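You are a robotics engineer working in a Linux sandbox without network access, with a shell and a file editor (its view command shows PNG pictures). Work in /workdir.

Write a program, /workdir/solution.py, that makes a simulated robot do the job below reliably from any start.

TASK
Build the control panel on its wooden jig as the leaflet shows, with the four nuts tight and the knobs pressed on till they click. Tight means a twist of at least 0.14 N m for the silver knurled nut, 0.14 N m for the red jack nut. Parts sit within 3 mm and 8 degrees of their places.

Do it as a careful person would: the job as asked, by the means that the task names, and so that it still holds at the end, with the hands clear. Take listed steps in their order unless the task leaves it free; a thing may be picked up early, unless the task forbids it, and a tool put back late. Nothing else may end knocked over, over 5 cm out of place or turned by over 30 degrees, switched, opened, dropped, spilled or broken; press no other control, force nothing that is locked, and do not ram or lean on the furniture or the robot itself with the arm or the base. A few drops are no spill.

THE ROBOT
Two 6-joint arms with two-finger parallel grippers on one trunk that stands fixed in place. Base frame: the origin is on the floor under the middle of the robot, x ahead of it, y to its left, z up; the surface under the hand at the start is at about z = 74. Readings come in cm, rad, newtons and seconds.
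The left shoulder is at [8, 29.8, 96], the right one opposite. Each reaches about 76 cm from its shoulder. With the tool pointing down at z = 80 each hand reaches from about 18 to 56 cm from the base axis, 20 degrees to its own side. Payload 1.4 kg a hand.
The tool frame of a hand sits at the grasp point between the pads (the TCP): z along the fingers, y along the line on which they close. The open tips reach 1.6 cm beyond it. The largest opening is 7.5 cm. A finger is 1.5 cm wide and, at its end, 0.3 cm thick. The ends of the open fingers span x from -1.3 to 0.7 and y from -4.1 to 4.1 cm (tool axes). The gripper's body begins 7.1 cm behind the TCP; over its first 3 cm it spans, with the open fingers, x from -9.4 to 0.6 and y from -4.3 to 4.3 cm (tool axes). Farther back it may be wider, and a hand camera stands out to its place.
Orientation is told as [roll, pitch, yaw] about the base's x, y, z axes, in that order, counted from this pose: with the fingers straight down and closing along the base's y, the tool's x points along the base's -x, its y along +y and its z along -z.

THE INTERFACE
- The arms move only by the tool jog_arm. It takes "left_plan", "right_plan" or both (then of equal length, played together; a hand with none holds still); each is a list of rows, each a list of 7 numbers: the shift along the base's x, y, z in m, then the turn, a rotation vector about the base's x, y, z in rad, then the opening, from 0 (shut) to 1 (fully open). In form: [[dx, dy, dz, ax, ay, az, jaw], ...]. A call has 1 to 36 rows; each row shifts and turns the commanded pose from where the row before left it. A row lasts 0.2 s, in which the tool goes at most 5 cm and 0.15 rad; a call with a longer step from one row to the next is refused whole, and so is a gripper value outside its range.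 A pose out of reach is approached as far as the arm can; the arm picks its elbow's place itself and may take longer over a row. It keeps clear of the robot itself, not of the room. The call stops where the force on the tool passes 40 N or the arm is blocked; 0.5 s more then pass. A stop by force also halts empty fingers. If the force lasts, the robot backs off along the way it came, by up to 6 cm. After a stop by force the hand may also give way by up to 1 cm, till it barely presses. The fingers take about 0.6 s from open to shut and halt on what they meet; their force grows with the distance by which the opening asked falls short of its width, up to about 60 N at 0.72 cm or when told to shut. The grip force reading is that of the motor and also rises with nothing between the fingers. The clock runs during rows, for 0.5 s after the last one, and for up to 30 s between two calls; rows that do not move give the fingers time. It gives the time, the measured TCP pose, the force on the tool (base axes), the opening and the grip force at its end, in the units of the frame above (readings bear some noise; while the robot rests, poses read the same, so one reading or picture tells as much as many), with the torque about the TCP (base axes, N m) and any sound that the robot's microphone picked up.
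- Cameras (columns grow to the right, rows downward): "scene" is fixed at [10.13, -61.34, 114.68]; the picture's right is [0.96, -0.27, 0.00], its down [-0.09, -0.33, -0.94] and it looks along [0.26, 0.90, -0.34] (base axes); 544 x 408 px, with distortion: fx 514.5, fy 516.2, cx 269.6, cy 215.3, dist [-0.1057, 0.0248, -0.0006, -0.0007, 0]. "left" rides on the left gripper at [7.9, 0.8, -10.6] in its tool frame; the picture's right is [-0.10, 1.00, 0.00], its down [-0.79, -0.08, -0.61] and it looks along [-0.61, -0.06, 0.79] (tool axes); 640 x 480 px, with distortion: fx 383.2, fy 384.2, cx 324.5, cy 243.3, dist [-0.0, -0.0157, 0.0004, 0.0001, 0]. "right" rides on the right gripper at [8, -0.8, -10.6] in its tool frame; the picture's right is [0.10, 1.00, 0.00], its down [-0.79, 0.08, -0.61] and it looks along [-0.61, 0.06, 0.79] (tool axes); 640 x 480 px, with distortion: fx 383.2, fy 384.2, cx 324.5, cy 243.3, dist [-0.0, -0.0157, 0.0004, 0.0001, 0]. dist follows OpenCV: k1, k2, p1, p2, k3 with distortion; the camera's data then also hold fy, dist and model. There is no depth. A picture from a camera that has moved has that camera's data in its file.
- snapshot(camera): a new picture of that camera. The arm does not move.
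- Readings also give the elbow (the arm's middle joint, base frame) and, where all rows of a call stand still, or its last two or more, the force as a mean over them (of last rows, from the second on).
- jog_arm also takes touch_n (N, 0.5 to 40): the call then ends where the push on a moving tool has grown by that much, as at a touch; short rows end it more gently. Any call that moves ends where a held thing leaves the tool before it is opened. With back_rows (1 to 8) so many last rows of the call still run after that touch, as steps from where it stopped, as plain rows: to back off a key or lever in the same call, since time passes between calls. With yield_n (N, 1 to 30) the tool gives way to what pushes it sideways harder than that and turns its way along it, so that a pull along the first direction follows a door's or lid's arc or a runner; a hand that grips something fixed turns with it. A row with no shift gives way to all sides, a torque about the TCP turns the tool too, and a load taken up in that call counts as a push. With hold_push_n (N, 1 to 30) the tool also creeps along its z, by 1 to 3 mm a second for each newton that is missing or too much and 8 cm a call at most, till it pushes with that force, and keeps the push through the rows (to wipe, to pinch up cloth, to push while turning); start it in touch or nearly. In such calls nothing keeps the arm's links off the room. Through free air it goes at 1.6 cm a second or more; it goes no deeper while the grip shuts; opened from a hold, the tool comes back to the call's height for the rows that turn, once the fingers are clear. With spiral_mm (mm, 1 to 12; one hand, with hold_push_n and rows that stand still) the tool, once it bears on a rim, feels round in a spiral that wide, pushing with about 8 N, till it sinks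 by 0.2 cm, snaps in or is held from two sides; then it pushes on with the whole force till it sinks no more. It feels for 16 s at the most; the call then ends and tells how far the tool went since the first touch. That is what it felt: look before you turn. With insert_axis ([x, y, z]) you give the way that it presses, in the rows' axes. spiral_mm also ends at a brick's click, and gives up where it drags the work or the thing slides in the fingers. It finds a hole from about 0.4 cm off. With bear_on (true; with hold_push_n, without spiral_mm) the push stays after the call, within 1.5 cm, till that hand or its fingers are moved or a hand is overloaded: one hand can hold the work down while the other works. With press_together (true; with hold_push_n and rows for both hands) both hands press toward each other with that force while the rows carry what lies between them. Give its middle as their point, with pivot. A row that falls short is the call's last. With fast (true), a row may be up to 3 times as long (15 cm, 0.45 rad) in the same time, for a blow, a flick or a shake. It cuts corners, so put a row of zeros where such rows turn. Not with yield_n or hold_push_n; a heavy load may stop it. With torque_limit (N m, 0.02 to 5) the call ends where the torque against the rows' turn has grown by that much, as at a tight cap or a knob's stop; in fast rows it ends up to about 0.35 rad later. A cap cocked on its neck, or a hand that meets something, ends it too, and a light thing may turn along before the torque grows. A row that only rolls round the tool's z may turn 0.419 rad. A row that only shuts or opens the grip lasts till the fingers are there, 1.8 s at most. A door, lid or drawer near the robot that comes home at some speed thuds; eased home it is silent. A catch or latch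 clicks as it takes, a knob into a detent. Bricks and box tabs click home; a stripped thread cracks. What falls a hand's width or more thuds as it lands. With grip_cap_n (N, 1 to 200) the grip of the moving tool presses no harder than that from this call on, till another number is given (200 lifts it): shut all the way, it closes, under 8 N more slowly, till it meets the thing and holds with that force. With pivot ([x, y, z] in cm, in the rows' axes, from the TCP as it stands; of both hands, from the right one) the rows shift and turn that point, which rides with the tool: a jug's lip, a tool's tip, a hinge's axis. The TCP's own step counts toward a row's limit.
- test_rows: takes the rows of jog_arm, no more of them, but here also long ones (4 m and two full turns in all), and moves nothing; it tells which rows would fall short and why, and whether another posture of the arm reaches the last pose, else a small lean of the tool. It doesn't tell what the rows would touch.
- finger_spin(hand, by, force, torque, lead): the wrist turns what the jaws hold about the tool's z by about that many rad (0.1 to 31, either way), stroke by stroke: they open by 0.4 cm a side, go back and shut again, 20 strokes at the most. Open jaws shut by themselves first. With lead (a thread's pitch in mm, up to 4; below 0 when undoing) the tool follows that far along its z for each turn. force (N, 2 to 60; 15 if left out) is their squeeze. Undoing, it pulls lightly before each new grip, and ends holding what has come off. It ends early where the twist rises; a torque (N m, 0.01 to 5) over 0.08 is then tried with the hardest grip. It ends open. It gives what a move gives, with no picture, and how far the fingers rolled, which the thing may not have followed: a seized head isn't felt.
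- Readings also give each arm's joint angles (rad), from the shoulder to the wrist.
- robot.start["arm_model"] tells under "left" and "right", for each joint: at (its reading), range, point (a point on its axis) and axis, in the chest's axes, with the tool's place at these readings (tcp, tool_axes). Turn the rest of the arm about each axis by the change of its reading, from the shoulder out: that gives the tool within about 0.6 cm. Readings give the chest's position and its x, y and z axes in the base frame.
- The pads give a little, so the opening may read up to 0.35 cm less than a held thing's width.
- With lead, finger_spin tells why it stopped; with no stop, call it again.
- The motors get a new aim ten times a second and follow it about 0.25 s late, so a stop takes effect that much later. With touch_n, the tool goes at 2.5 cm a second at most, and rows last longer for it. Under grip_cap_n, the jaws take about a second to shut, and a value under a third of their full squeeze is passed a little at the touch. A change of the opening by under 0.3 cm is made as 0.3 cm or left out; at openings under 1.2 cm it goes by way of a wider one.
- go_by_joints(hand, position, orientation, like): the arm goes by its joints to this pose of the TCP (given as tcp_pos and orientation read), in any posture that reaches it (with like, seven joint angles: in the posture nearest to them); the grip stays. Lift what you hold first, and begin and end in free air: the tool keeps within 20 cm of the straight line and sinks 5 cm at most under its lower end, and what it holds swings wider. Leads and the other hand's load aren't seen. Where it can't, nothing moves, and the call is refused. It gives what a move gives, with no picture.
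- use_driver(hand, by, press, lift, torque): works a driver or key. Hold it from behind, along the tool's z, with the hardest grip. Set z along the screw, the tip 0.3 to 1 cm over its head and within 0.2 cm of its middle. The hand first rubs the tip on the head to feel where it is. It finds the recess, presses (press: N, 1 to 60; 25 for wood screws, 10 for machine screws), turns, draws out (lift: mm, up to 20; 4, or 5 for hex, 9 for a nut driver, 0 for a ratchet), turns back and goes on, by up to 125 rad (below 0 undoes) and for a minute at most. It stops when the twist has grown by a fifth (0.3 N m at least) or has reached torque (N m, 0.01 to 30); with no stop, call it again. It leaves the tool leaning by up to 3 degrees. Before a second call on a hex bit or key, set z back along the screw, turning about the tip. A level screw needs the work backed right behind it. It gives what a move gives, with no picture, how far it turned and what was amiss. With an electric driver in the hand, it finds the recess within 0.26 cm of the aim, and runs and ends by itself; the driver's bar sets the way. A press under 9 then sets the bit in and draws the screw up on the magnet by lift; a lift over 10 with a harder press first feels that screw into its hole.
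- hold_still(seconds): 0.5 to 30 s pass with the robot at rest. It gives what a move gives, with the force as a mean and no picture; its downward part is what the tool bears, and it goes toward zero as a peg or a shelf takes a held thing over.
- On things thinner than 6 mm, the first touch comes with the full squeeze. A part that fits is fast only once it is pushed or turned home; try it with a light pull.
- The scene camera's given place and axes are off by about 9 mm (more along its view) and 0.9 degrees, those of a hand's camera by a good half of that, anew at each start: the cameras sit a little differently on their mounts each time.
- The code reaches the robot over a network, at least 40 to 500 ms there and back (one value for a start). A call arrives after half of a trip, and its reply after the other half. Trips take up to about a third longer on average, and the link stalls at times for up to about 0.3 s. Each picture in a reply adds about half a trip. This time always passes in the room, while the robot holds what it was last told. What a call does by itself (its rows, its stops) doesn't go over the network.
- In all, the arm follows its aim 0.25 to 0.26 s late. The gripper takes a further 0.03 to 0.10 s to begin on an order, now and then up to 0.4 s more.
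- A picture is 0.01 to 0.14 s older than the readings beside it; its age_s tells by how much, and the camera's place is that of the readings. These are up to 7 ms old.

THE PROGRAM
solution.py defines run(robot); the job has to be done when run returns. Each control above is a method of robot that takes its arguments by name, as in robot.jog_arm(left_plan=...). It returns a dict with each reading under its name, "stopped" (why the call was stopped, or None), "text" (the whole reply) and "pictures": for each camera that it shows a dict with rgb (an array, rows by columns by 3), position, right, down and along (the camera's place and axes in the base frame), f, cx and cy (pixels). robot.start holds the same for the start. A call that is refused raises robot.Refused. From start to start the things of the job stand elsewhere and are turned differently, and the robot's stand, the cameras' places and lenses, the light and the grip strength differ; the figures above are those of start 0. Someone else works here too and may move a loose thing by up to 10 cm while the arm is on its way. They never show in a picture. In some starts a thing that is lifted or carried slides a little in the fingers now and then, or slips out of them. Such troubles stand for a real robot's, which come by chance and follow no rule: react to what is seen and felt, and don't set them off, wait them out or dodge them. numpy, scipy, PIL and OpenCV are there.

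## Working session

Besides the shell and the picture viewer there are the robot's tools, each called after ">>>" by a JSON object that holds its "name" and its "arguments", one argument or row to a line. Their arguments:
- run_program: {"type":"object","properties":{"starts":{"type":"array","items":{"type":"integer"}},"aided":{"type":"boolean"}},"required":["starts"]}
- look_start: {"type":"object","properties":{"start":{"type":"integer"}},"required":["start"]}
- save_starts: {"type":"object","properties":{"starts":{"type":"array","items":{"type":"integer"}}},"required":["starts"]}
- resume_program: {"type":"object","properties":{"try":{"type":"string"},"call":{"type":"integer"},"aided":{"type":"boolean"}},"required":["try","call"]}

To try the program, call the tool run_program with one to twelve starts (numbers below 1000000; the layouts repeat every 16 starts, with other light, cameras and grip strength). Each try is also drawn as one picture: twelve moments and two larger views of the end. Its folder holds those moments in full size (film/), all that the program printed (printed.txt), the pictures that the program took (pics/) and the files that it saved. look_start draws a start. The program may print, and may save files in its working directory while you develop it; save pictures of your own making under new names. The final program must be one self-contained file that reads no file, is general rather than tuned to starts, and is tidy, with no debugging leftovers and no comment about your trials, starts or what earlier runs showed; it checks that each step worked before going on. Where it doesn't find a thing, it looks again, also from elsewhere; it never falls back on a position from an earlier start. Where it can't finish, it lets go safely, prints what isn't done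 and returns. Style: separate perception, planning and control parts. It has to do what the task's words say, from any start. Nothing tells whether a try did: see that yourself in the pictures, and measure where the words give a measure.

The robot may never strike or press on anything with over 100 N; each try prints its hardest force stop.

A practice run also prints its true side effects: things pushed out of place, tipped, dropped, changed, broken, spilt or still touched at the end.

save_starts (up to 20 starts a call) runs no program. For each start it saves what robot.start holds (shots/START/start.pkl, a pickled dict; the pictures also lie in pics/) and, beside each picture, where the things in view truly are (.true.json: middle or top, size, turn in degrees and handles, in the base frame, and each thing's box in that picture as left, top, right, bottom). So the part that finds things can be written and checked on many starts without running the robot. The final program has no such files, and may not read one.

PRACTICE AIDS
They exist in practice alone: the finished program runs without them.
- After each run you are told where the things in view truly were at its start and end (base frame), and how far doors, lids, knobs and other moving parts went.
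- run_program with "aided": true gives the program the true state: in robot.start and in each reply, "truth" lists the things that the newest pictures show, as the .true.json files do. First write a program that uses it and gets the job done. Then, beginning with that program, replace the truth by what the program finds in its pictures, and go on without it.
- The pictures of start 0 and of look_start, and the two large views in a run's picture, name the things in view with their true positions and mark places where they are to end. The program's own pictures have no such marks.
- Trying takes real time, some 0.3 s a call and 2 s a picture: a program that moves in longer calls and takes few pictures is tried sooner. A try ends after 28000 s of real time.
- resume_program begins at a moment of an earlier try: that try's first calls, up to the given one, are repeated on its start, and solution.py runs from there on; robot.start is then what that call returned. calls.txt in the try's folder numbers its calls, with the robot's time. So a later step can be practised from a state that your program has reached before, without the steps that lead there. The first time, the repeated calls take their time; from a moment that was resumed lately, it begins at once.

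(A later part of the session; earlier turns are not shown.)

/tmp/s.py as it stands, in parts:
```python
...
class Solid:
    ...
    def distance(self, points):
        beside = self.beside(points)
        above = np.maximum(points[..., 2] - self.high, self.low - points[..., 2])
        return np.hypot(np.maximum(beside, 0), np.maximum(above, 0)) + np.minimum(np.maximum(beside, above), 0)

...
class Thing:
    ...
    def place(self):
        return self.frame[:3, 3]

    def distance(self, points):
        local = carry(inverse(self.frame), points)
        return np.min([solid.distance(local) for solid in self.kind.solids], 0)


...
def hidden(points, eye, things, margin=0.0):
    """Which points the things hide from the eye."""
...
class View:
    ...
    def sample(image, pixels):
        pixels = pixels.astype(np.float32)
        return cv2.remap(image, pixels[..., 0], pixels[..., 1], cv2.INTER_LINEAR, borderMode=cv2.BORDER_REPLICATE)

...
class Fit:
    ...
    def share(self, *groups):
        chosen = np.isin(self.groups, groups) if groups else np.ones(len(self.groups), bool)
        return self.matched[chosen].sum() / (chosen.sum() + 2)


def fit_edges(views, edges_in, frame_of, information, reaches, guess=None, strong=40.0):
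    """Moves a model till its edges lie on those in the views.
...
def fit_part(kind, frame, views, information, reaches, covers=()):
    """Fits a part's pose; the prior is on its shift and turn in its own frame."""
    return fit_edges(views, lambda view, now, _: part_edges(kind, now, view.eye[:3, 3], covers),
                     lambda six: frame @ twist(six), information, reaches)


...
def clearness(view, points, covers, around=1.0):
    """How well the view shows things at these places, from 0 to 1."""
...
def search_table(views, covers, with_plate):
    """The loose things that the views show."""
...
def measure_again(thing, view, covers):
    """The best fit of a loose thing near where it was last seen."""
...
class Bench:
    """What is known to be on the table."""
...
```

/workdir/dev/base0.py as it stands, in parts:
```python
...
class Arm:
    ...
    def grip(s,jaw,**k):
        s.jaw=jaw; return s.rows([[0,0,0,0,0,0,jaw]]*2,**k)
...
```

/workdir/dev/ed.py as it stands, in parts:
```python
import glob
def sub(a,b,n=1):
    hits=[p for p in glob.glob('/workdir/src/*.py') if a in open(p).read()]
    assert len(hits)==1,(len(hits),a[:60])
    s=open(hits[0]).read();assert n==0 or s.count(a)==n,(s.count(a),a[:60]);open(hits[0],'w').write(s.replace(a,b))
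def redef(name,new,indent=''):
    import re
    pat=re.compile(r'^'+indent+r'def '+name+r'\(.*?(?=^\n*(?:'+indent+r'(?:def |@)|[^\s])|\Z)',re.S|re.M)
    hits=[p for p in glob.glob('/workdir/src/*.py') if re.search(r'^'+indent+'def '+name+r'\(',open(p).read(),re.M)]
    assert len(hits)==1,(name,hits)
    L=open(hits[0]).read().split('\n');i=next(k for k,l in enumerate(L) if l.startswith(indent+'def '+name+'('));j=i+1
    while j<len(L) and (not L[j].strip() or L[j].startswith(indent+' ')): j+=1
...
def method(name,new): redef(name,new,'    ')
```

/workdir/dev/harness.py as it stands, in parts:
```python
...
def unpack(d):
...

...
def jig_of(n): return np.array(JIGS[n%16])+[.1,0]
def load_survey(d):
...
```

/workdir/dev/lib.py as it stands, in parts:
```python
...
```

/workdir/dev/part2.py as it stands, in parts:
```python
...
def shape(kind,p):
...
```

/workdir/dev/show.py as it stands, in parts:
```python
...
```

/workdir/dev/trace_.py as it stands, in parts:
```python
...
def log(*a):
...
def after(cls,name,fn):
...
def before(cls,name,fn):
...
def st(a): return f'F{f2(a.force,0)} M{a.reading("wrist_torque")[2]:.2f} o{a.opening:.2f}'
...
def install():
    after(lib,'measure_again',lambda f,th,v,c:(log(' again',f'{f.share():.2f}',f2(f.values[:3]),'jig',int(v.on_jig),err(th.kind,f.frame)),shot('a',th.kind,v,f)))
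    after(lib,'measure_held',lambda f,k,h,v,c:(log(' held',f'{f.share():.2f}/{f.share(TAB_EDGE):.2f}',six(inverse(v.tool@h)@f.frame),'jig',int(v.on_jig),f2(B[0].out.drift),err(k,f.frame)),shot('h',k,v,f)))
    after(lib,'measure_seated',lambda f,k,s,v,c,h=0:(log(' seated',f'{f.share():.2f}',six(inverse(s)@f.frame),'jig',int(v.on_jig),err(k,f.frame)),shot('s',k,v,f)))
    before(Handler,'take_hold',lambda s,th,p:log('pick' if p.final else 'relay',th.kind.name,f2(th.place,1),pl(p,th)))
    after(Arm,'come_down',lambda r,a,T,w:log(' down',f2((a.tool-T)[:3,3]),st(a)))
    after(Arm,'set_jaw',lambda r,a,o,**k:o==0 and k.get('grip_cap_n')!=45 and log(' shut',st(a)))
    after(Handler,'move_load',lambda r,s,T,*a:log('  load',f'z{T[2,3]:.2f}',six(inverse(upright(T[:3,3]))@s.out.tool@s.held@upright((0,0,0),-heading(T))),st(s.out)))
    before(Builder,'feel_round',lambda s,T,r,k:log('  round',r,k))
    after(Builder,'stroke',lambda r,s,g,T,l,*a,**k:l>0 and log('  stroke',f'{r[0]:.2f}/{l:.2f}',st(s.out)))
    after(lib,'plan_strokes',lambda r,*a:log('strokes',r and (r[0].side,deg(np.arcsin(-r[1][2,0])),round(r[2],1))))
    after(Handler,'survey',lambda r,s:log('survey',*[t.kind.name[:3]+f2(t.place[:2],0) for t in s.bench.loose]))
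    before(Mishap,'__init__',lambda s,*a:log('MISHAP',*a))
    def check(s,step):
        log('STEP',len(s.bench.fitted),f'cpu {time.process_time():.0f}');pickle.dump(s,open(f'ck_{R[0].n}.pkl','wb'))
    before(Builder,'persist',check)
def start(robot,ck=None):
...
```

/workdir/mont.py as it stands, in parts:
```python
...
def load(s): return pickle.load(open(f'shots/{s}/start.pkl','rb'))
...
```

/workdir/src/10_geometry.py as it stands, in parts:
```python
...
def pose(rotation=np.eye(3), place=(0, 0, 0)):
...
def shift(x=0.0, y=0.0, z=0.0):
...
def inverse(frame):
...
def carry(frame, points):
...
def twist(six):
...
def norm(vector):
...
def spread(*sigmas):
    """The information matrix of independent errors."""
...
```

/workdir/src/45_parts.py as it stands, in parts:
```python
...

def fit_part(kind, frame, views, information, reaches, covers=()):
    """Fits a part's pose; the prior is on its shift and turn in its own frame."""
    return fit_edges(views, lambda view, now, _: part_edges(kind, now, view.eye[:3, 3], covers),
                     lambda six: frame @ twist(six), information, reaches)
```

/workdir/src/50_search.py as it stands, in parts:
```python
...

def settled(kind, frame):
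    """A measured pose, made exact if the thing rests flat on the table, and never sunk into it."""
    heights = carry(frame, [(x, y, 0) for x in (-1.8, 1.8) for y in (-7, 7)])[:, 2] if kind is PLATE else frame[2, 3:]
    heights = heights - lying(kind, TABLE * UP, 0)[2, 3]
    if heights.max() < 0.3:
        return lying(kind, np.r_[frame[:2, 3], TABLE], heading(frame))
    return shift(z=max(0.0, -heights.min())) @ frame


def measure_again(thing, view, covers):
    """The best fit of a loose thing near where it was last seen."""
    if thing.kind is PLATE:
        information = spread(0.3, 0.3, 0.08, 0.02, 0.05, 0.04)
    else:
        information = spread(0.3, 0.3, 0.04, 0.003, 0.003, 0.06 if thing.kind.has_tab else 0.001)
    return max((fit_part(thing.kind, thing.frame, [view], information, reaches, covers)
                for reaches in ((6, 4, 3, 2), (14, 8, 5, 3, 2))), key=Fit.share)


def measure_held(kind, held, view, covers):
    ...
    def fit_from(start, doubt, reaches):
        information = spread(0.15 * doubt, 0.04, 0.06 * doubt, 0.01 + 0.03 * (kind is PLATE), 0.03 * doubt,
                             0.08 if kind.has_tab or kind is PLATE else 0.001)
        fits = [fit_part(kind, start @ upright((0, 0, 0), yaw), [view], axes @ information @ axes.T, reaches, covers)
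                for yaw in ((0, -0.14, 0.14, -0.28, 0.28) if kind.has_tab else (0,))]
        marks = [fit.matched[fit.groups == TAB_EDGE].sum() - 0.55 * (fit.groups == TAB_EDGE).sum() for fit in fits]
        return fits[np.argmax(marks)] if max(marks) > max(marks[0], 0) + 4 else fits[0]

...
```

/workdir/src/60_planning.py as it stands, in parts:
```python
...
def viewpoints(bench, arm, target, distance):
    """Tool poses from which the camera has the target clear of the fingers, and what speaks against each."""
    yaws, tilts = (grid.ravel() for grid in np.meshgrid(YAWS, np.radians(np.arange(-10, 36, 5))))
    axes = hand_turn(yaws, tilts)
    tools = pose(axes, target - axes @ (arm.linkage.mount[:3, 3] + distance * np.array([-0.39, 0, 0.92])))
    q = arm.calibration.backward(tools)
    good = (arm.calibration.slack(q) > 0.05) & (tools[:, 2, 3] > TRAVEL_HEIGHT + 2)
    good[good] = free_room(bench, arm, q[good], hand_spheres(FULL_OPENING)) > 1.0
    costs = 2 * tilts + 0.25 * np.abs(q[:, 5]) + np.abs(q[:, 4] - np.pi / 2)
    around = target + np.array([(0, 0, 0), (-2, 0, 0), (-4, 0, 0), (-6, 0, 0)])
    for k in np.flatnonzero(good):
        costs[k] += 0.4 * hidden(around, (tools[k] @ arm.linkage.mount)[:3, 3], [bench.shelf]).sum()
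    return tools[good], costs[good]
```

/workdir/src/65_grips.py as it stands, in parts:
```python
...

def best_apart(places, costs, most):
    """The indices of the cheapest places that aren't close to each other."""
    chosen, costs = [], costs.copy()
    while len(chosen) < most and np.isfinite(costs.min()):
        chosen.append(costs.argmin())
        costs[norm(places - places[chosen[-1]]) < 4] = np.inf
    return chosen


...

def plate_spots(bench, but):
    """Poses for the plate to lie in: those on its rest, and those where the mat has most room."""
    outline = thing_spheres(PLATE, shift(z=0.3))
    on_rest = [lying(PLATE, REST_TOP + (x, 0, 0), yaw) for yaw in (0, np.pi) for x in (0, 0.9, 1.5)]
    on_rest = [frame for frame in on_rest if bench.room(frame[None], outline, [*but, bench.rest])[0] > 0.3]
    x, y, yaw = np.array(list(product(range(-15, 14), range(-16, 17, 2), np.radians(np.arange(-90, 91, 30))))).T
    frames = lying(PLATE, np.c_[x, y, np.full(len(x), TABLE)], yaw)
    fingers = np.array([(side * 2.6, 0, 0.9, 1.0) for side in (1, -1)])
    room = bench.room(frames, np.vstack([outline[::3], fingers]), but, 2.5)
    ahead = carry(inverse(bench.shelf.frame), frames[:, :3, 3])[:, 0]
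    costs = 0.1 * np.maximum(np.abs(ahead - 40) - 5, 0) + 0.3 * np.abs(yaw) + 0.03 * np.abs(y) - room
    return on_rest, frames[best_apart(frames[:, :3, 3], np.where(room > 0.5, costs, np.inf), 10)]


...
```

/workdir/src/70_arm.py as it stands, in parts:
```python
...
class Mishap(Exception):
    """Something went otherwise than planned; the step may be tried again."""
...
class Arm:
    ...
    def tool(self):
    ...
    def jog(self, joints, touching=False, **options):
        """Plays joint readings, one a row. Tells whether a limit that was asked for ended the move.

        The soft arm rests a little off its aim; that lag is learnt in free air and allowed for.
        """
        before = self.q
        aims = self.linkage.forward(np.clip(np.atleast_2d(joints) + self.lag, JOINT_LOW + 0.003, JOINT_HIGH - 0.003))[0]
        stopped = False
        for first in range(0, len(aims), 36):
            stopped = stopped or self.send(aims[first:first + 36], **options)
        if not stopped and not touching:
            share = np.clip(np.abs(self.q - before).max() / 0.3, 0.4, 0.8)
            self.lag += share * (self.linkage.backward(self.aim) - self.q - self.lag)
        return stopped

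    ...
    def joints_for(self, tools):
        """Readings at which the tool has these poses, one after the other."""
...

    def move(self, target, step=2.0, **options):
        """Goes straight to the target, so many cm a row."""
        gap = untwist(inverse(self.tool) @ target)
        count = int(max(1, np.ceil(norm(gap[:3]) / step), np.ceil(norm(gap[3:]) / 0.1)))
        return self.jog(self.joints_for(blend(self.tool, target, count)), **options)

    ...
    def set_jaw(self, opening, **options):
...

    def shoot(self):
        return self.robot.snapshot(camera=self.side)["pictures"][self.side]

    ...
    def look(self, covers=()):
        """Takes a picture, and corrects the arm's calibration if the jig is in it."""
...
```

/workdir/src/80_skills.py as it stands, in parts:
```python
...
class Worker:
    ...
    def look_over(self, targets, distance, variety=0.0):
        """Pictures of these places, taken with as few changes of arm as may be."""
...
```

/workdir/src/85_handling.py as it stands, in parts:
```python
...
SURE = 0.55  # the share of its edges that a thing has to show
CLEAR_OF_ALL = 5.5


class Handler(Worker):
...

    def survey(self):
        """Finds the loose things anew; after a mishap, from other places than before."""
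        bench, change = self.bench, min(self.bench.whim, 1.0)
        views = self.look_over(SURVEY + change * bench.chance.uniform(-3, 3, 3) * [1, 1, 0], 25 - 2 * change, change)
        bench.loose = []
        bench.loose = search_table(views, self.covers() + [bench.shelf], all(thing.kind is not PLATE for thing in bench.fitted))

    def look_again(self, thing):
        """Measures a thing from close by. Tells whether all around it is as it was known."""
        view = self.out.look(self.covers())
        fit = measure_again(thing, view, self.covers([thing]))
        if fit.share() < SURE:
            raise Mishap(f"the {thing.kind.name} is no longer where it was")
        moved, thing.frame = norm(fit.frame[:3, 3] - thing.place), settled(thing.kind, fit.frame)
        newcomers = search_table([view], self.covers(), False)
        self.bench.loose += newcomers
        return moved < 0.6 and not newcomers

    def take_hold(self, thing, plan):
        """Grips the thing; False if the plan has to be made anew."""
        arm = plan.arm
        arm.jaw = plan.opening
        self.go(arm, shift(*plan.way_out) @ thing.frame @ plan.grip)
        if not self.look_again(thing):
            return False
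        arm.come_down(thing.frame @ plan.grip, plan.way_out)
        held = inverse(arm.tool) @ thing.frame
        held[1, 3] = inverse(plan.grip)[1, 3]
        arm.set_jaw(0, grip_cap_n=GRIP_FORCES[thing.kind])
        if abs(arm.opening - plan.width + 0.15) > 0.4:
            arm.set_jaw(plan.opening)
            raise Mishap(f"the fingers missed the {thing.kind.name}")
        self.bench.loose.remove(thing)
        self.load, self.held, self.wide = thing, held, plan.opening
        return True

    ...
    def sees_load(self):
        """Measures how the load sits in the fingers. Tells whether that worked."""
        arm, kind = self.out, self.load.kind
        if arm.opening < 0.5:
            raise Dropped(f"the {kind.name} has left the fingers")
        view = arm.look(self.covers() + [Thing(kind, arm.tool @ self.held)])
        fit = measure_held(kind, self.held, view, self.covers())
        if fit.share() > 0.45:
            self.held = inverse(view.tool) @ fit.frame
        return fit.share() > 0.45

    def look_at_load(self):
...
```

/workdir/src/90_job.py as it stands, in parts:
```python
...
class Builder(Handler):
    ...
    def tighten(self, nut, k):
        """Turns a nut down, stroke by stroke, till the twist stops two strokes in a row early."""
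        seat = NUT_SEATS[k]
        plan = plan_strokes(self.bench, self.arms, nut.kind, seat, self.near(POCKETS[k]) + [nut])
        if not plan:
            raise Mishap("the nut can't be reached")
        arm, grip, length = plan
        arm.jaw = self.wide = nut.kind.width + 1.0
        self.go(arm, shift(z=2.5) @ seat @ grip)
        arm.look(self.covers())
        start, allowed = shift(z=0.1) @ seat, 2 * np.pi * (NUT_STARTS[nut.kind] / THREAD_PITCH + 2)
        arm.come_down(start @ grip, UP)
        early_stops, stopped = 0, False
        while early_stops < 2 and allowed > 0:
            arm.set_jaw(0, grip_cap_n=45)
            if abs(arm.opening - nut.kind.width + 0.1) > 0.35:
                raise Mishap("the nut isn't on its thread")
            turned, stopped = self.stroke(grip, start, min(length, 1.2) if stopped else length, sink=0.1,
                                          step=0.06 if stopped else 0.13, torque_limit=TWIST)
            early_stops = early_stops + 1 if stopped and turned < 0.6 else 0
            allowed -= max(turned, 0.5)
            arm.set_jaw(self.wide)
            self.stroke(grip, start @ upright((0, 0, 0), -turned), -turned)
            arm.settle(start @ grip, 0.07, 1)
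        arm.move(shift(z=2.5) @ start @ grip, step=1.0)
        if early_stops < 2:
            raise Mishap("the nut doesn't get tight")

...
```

View /workdir/v/a.png

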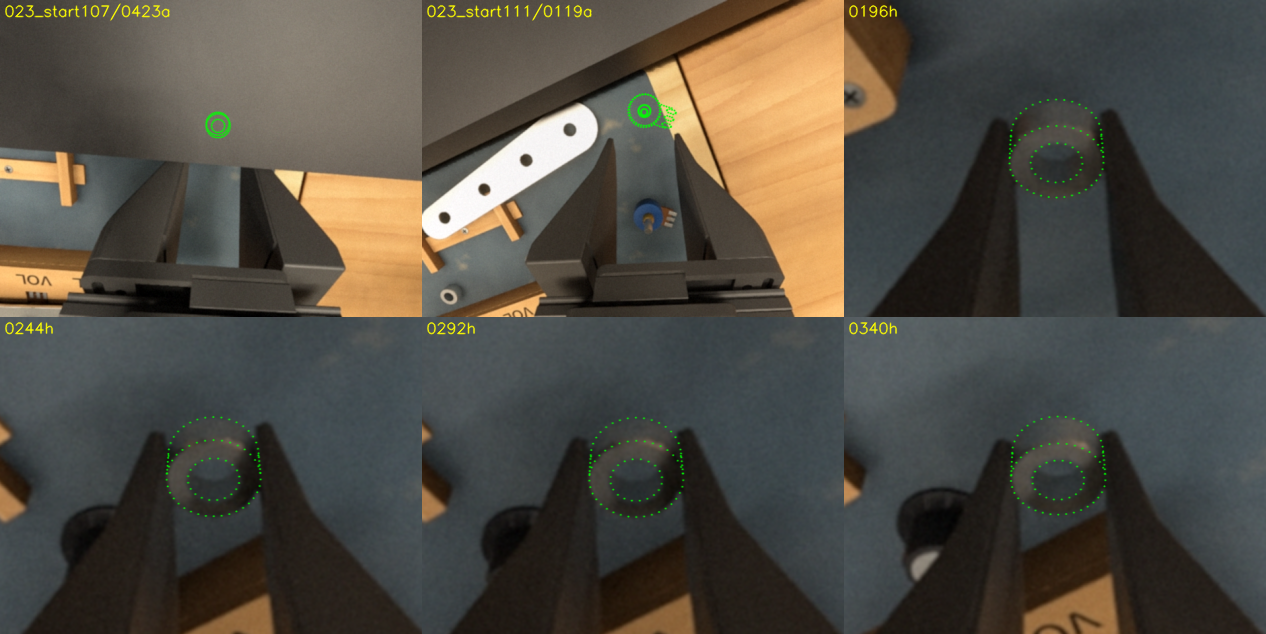

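```bash
cd /workdir; sed -n '672,677p' runs/023_start101/calls.txt | cut -c1-260; cat > dev/h1.py <<'E'
from lib import *
import lib,random
fs=sorted(glob.glob('/workdir/runs/023_*/*h.pkl'));random.seed(0)
D=[(f,pickle.load(open(f,'rb'))) for f in fs];D=[(f,d) for f,d in D if d['kind'] in NUTS+(KNOB,)];D=random.sample(D,70)+[(f,d) for f,d in D if 'start101/0' in f and int(f[-9:-5])<345 and d['kind'] is SILVER_NUT]
V=[unpack(d['view']) for f,d in D]
for strong in(40,30,22,16):
    lib.fit_edges.__defaults__=(None,strong);R=[]
    for (f,d),v in zip(D,V):
        inf=spread(.1,.1,.06,.02,.02,.001);k=d['kind']
        g=fit_part(k,d['frame'],[v],inf,(5,3,2,2),d['covers'])
        w=max(fit_part(k,v.tool@shift(x=x)@inverse(v.tool)@d['frame'],[v],inf,(5,3,2,2),d['covers']).share() for x in(-.7,.7,1.4))
        R.append((g.share(),w,norm(g.frame[:2,3]-d['frame'][:2,3])))
    R=np.array(R);print(strong,'right',np.percentile(R[:,0],[0,5,25,50]),'wrong',np.percentile(R[:,1],[50,90,100]),'gap',np.percentile(R[:,0]-R[:,1],[0,5,50]),'move',R[:,2].max())
E
cd dev; python h1.py
```

```text
672 1461.7 s jog_arm
673 1462.8 s jog_arm
674 1465.3 s jog_arm
675 1466.1 s jog_arm
676 1467.6 s jog_arm
677 1468.7 s jog_arm
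40 right [0.314 0.423 0.619 0.763] wrong [0.215 0.349 0.51 ] gap [0.182 0.262 0.46 ] move 0.030998713326164617
30 right [0.353 0.531 0.654 0.777] wrong [0.249 0.37  0.571] gap [0.202 0.291 0.448] move 0.03226169913003432
22 right [0.509 0.601 0.688 0.792] wrong [0.277 0.414 0.531] gap [0.267 0.319 0.47 ] move 0.032764094410496165
16 right [0.547 0.622 0.739 0.816] wrong [0.331 0.475 0.516] gap [0.201 0.285 0.443] move 0.03534878279629288
```

```bash
cd /workdir/dev; ls ../runs/01[47]*/survey.pkl | wc -l; cat d4.py; cat > c1.py <<'E'
from lib import *
G=np.stack(np.meshgrid(np.arange(-19,20,2.),np.arange(-25,26,2.),[TABLE+.8],indexing='ij'),-1)[:,:,0]
for d in('017_start27','017_start14'):
    V,T,D=load_survey('/workdir/runs/'+d);n=int(d.split('start')[1]);J=jig_of(n);sh=Thing(SHELF,shift(-J[0],-J[1],-76.5))
    c=sum(clearness(v,G.reshape(-1,3),[Thing(JIG),sh]) for v in V).reshape(G.shape[:2])
    print(d,J);print('\n'.join(''.join(str(min(9,int(x*10))) for x in r) for r in c))
E
python c1.py
```

```text
18
from lib import *
fixed=Bench().fixed[:2];out={}
for d in sorted(glob.glob('/workdir/runs/01[347]*'))[int(sys.argv[1])::2]:
    if not os.path.exists(d+'/survey.pkl'): continue
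    V,T,D=load_survey(d);t0=time.time();cov=fixed+[Thing(SHELF,D['stand'][0])]
    F=search_table(V,cov,True);msg=[];pickle.dump(F,open(d+'/found.pkl','wb'))
    for t in T:
        m=[f for f in F if norm(f.place[:2]-t.place[:2])<.7 and f.kind is t.kind]
        if not m: msg.append('MISS '+t.kind.name)
        elif t.kind is PLATE:
            f=m[0];tt=[x for x in D['truth'] if 'panel' in x['name']][0];six=Rotation.from_matrix(f.frame[:3,:3]).as_euler('ZXY',degrees=True)
            msg.append(f"plate err {(f.place-t.place).round(2)} yaw {deg(wrap(heading(f.frame)-heading(t.frame)))} pitch/roll {six[1:].round(1)} true tilt {tt['tilt']} share {measure_plate([f.frame],clearest(V,carry(f.frame,PLATE_HOLES),cov,4),cov,(2,)).share():.2f}")
    msg+=[f'EXTRA {f.kind.name}{f.place.round(1)}' for f in F if not any(norm(f.place[:2]-t.place[:2])<.7 and f.kind is t.kind for t in T)]
    bl={k.name[0]:[round(float(np.mean([tint(k,f.frame,v)[1] for v in clearest(V,f.place[None],cov,3)])),2) for f in F if f.kind is k] for k in(VOLUME,TONE)}
    print(d[-11:],f'{time.time()-t0:.1f}s',*msg,*bl.values())
017_start27 [ 33.1 -10. ]
33445526665540000001110000
34456667766753458859987730
34566777777755999999999873
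99999999999999999999999999
99999999999999999999999999
38999999999999999999999999
19999999999999999999999999
99999999999999999999999975
99999999000000000099999992
99999999000000000099999999
99999999000000000099999999
49999999000000000099999999
69999999999999999999999999
99999999999999999999999998
99999999999999999999999998
99999999999999999999999999
99999999999999999999999999
99999999999999999999999999
59999994999999989999999999
37999940299999937778882498
017_start14 [48.1  0. ]
29999999999999999999999510
99999999999999999999999993
99999999999999999999999999
89999999999999999999999998
88999999999999999999999888
77899999999999999999999877
22999999999999999999999406
99999999999999999999999946
89999999000000000099999999
88999999000000000099999988
77999999000000000099999887
67799999000000000099998777
59999999999999999999999326
69999999999999999999999788
57999999999999999999999669
56999999999999999999999555
46999999999999999999999544
35788886699998799999998444
14666663446543345897776313
03455431222322335445664102
```

```bash
cd /workdir/dev; cat > e5.py <<'E'
from ed import *
sub('''        stopped = False
        for first''','''        aims = np.concatenate([in_steps(a, b, 4.5, 0.145) for a, b in zip([self.aim, *aims], aims)])
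        stopped = False
        for first''')
redef('blend','''
def in_steps(start, end, stride, angle):
    """Poses along the straight way from start (left out) to end, at most so far and so much turned apart."""
    way, swing = end[:3, 3] - start[:3, 3], Rotation.from_matrix(end[:3, :3] @ start[:3, :3].T).as_rotvec()
    count = int(max(norm(way) / stride, norm(swing) / angle)) + 1
    part = np.arange(1, count + 1)[:, None] / count
    return pose(Rotation.from_rotvec(part * swing).as_matrix() @ start[:3, :3], start[:3, 3] + part * way)
''')
method('move','''
    def move(self, target, step=2.0, **options):
        """Goes straight to the target, so many cm a row."""
        return self.jog(self.joints_for(in_steps(self.tool, target, step, 0.1)), **options)
''')
sub('''    def shoot(self):''','''    def grip(self, width, force):
        """Shuts the fingers. Tells whether they hold something of this width; they may be slow to get there."""
        for _ in range(2):
            self.set_jaw(0, grip_cap_n=force)
            if abs(self.opening - width + 0.15) < 0.4:
                return True
        return False

    def shoot(self):''')
sub('''        arm.set_jaw(0, grip_cap_n=GRIP_FORCES[thing.kind])
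        if abs(arm.opening - plan.width + 0.15) > 0.4:
''','''        if not arm.grip(plan.width, GRIP_FORCES[thing.kind]):
''')
sub('''            arm.set_jaw(0, grip_cap_n=45)
            if abs(arm.opening - nut.kind.width + 0.1) > 0.35:
''','''            if not arm.grip(nut.kind.width, 45):
''')
sub("def fit_part(kind, frame, views, information, reaches, covers=()):","def fit_part(kind, frame, views, information, reaches, covers=(), strong=40.0):")
sub("lambda six: frame @ twist(six), information, reaches)","lambda six: frame @ twist(six), information, reaches, strong=strong)")
sub("axes @ information @ axes.T, reaches, covers)","axes @ information @ axes.T, reaches, covers, FAINT)")
sub("fit_part(thing.kind, thing.frame, [view], information, reaches, covers)","fit_part(thing.kind, thing.frame, [view], information, reaches, covers, FAINT)")
sub('''def settled(kind''','''FAINT = 25.0  # the contrast that will do for an edge in the hand's shadow


def settled(kind''')
sub('''        if fit.share() > 0.45:
            self.held = inverse(view.tool) @ fit.frame
        return fit.share() > 0.45
''','''        if fit.share() > 0.42:
            self.held = inverse(view.tool) @ fit.frame
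        return fit.share() > 0.3
''')
sub('''    around = target + np.array([(0, 0, 0), (-2, 0, 0), (-4, 0, 0), (-6, 0, 0)])
    for k in np.flatnonzero(good):
        costs[k] += 0.4 * hidden(around, (tools[k] @ arm.linkage.mount)[:3, 3], [bench.shelf]).sum()
''','''    around = target + np.array([(0, 0, 0), (-1.2, 0, 0), (-3.5, 0, 0), (-6, 0, 0)])
    for k in np.flatnonzero(good):
        costs[k] += hidden(around, (tools[k] @ arm.linkage.mount)[:3, 3], [bench.shelf]) @ [3, 1.5, 0.4, 0.4]
''')
sub("def best_apart(places, costs, most):","def best_apart(places, costs, most, apart=4.0):")
sub("places[chosen[-1]]) < 4]","places[chosen[-1]]) < apart]")
sub('''def plate_spots(''','''def blind_spots(bench, views, covers):
    """Places on the table that the views show poorly, the worst first."""
    spots = np.array([(x, y, TABLE + 0.8) for x in range(-18, 19) for y in range(-24, 25)], float)
    shown = sum(clearness(view, spots, covers) for view in views)
    wanted = (shown < 0.6) & (bench.jig.distance(spots) > 0.8) & (carry(inverse(bench.shelf.frame), spots)[:, 0] > 16)
    return spots[best_apart(spots, np.where(wanted, shown + 0.01 * norm(spots), np.inf), 7, 8.0)]


def plate_spots(''')
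method('survey','''
    def survey(self):
        """Finds the loose things anew; after a mishap from other places than before."""
        bench, change = self.bench, min(self.bench.whim, 1.0)
        with_plate = all(thing.kind is not PLATE for thing in bench.fitted)
        views = self.look_over(SURVEY + change * bench.chance.uniform(-3, 3, 3) * [1, 1, 0], 25 - 2 * change, change)
        covers = self.covers(bench.loose) + [bench.shelf]
        bench.loose = search_table(views, covers, with_plate)
        if len(bench.loose + bench.fitted) < PART_COUNT:
            views += self.look_over(blind_spots(bench, views, covers), 21, change)
            bench.loose = search_table(views, covers, with_plate)
''')
sub("CLEAR_OF_ALL = 5.5\n","CLEAR_OF_ALL = 5.5\nPART_COUNT = 12\n")
method('look_again','''
    def look_again(self, thing, view):
        """Measures a thing from close by. Tells whether it is there, and whether all is as it was known."""
        fit = measure_again(thing, view, self.covers([thing]))
        if fit.share() < SURE:
            return False, False
        moved, thing.frame = norm(fit.frame[:3, 3] - thing.place), settled(thing.kind, fit.frame)
        newcomers = search_table([view], self.covers() + [self.bench.shelf], False)
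        self.bench.loose += newcomers
        return True, moved < 0.6 and not newcomers

    def approach(self, thing, plan):
        """Brings the open hand above the thing; False if the plan has to be made anew."""
        def go_above():
            plan.arm.jaw = plan.opening
            self.go(plan.arm, shift(*plan.way_out) @ thing.frame @ plan.grip)

        go_above()
        there, as_known = self.look_again(thing, plan.arm.look(self.covers()))
        if not there:
            for view in self.look_over([thing.place], 19, self.bench.whim):
                there, as_known = self.look_again(thing, view)
            if not there:
                raise Mishap(f"the {thing.kind.name} is no longer where it was")
            go_above()
        return as_known
''')
sub('''        arm = plan.arm
        arm.jaw = plan.opening
        self.go(arm, shift(*plan.way_out) @ thing.frame @ plan.grip)
        if not self.look_again(thing):
            return False
''','''        arm = plan.arm
        if not self.approach(thing, plan):
            return False
''')
s=open('/workdir/dev/trace_.py').read()
s=s.replace("after(Arm,'set_jaw',lambda r,a,o,**k:o==0 and k.get('grip_cap_n')!=45 and log(' shut',st(a)))","after(Arm,'set_jaw',lambda r,a,o,**k:o==0 and (k.get('grip_cap_n')!=45 or not 1.5<a.opening<2.15) and log(' shut',st(a)))")
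open('/workdir/dev/trace_.py','w').write(s)
E
python e5.py; grep -n "blend" ../src/*; cat > c2.py <<'E'
from lib import *
import lib
fixed=Bench().fixed[:2]
from collections import defaultdict
lib.fit_part.__defaults__=((),float(sys.argv[1]));S=defaultdict(list);old=lib.measure_part;msg=[]
for d in sorted(glob.glob('/workdir/runs/01[347]*')):
    if not os.path.exists(d+'/survey.pkl'): continue
    V,T,D=load_survey(d);cov=fixed+[Thing(SHELF,D['stand'][0])];rec=[]
    def mp(kind,place,views,covers):
        r=old(kind,place,views,covers);rec.append((kind,r[0][:3,3],r[1]));return r
    lib.measure_part=mp
    F=search_table(V,cov,True)
    for k,p,s in rec:
        near=[t for t in T if norm(t.place[:2]-p[:2])<.7]
        S['none' if not near else k.name if near[0].kind is k or (k is VOLUME and near[0].kind is TONE) else 'other'].append(s)
    msg+=[d[-7:]+' MISS '+t.kind.name for t in T if not any(norm(f.place[:2]-t.place[:2])<.7 and f.kind is t.kind for f in F)]
    msg+=[f'{d[-7:]} EXTRA {f.kind.name}{f.place.round(0)}' for f in F if not any(norm(f.place[:2]-t.place[:2])<.7 and f.kind is t.kind for t in T)]
print(sys.argv[1],msg);print({k[:6]:np.sort(v)[-5:].round(2).tolist() if k in('none','other') else np.sort(v)[:3].round(2).tolist() for k,v in S.items()})
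E
(python c2.py 40 > o0.txt & python c2.py 28 > o1.txt; wait); cat o0.txt o1.txt
```

```text
40 ['start15 MISS tone potentiometer', 'start15 MISS plate', 'start11 MISS red nut', 'start11 MISS silver nut', 'start27 MISS red nut']
{'silver': [0.76, 0.77, 0.78], 'other': [0.55, 0.58, 0.66, 0.7, 0.75], 'red nu': [0.87, 0.88, 0.89], 'knob': [0.54, 0.76, 0.77], 'volume': [0.58, 0.62, 0.74], 'jack s': [0.79, 0.82, 0.84], 'none': [0.37, 0.37, 0.37, 0.38, 0.42]}
28 ['start15 MISS tone potentiometer', 'start15 MISS plate', 'start11 MISS red nut', 'start11 MISS silver nut', 'start27 MISS red nut']
{'silver': [0.78, 0.8, 0.81], 'other': [0.63, 0.63, 0.69, 0.73, 0.78], 'red nu': [0.87, 0.88, 0.89], 'knob': [0.56, 0.77, 0.78], 'volume': [0.58, 0.65, 0.74], 'jack s': [0.82, 0.84, 0.85], 'none': [0.4, 0.42, 0.42, 0.45, 0.49]}
```

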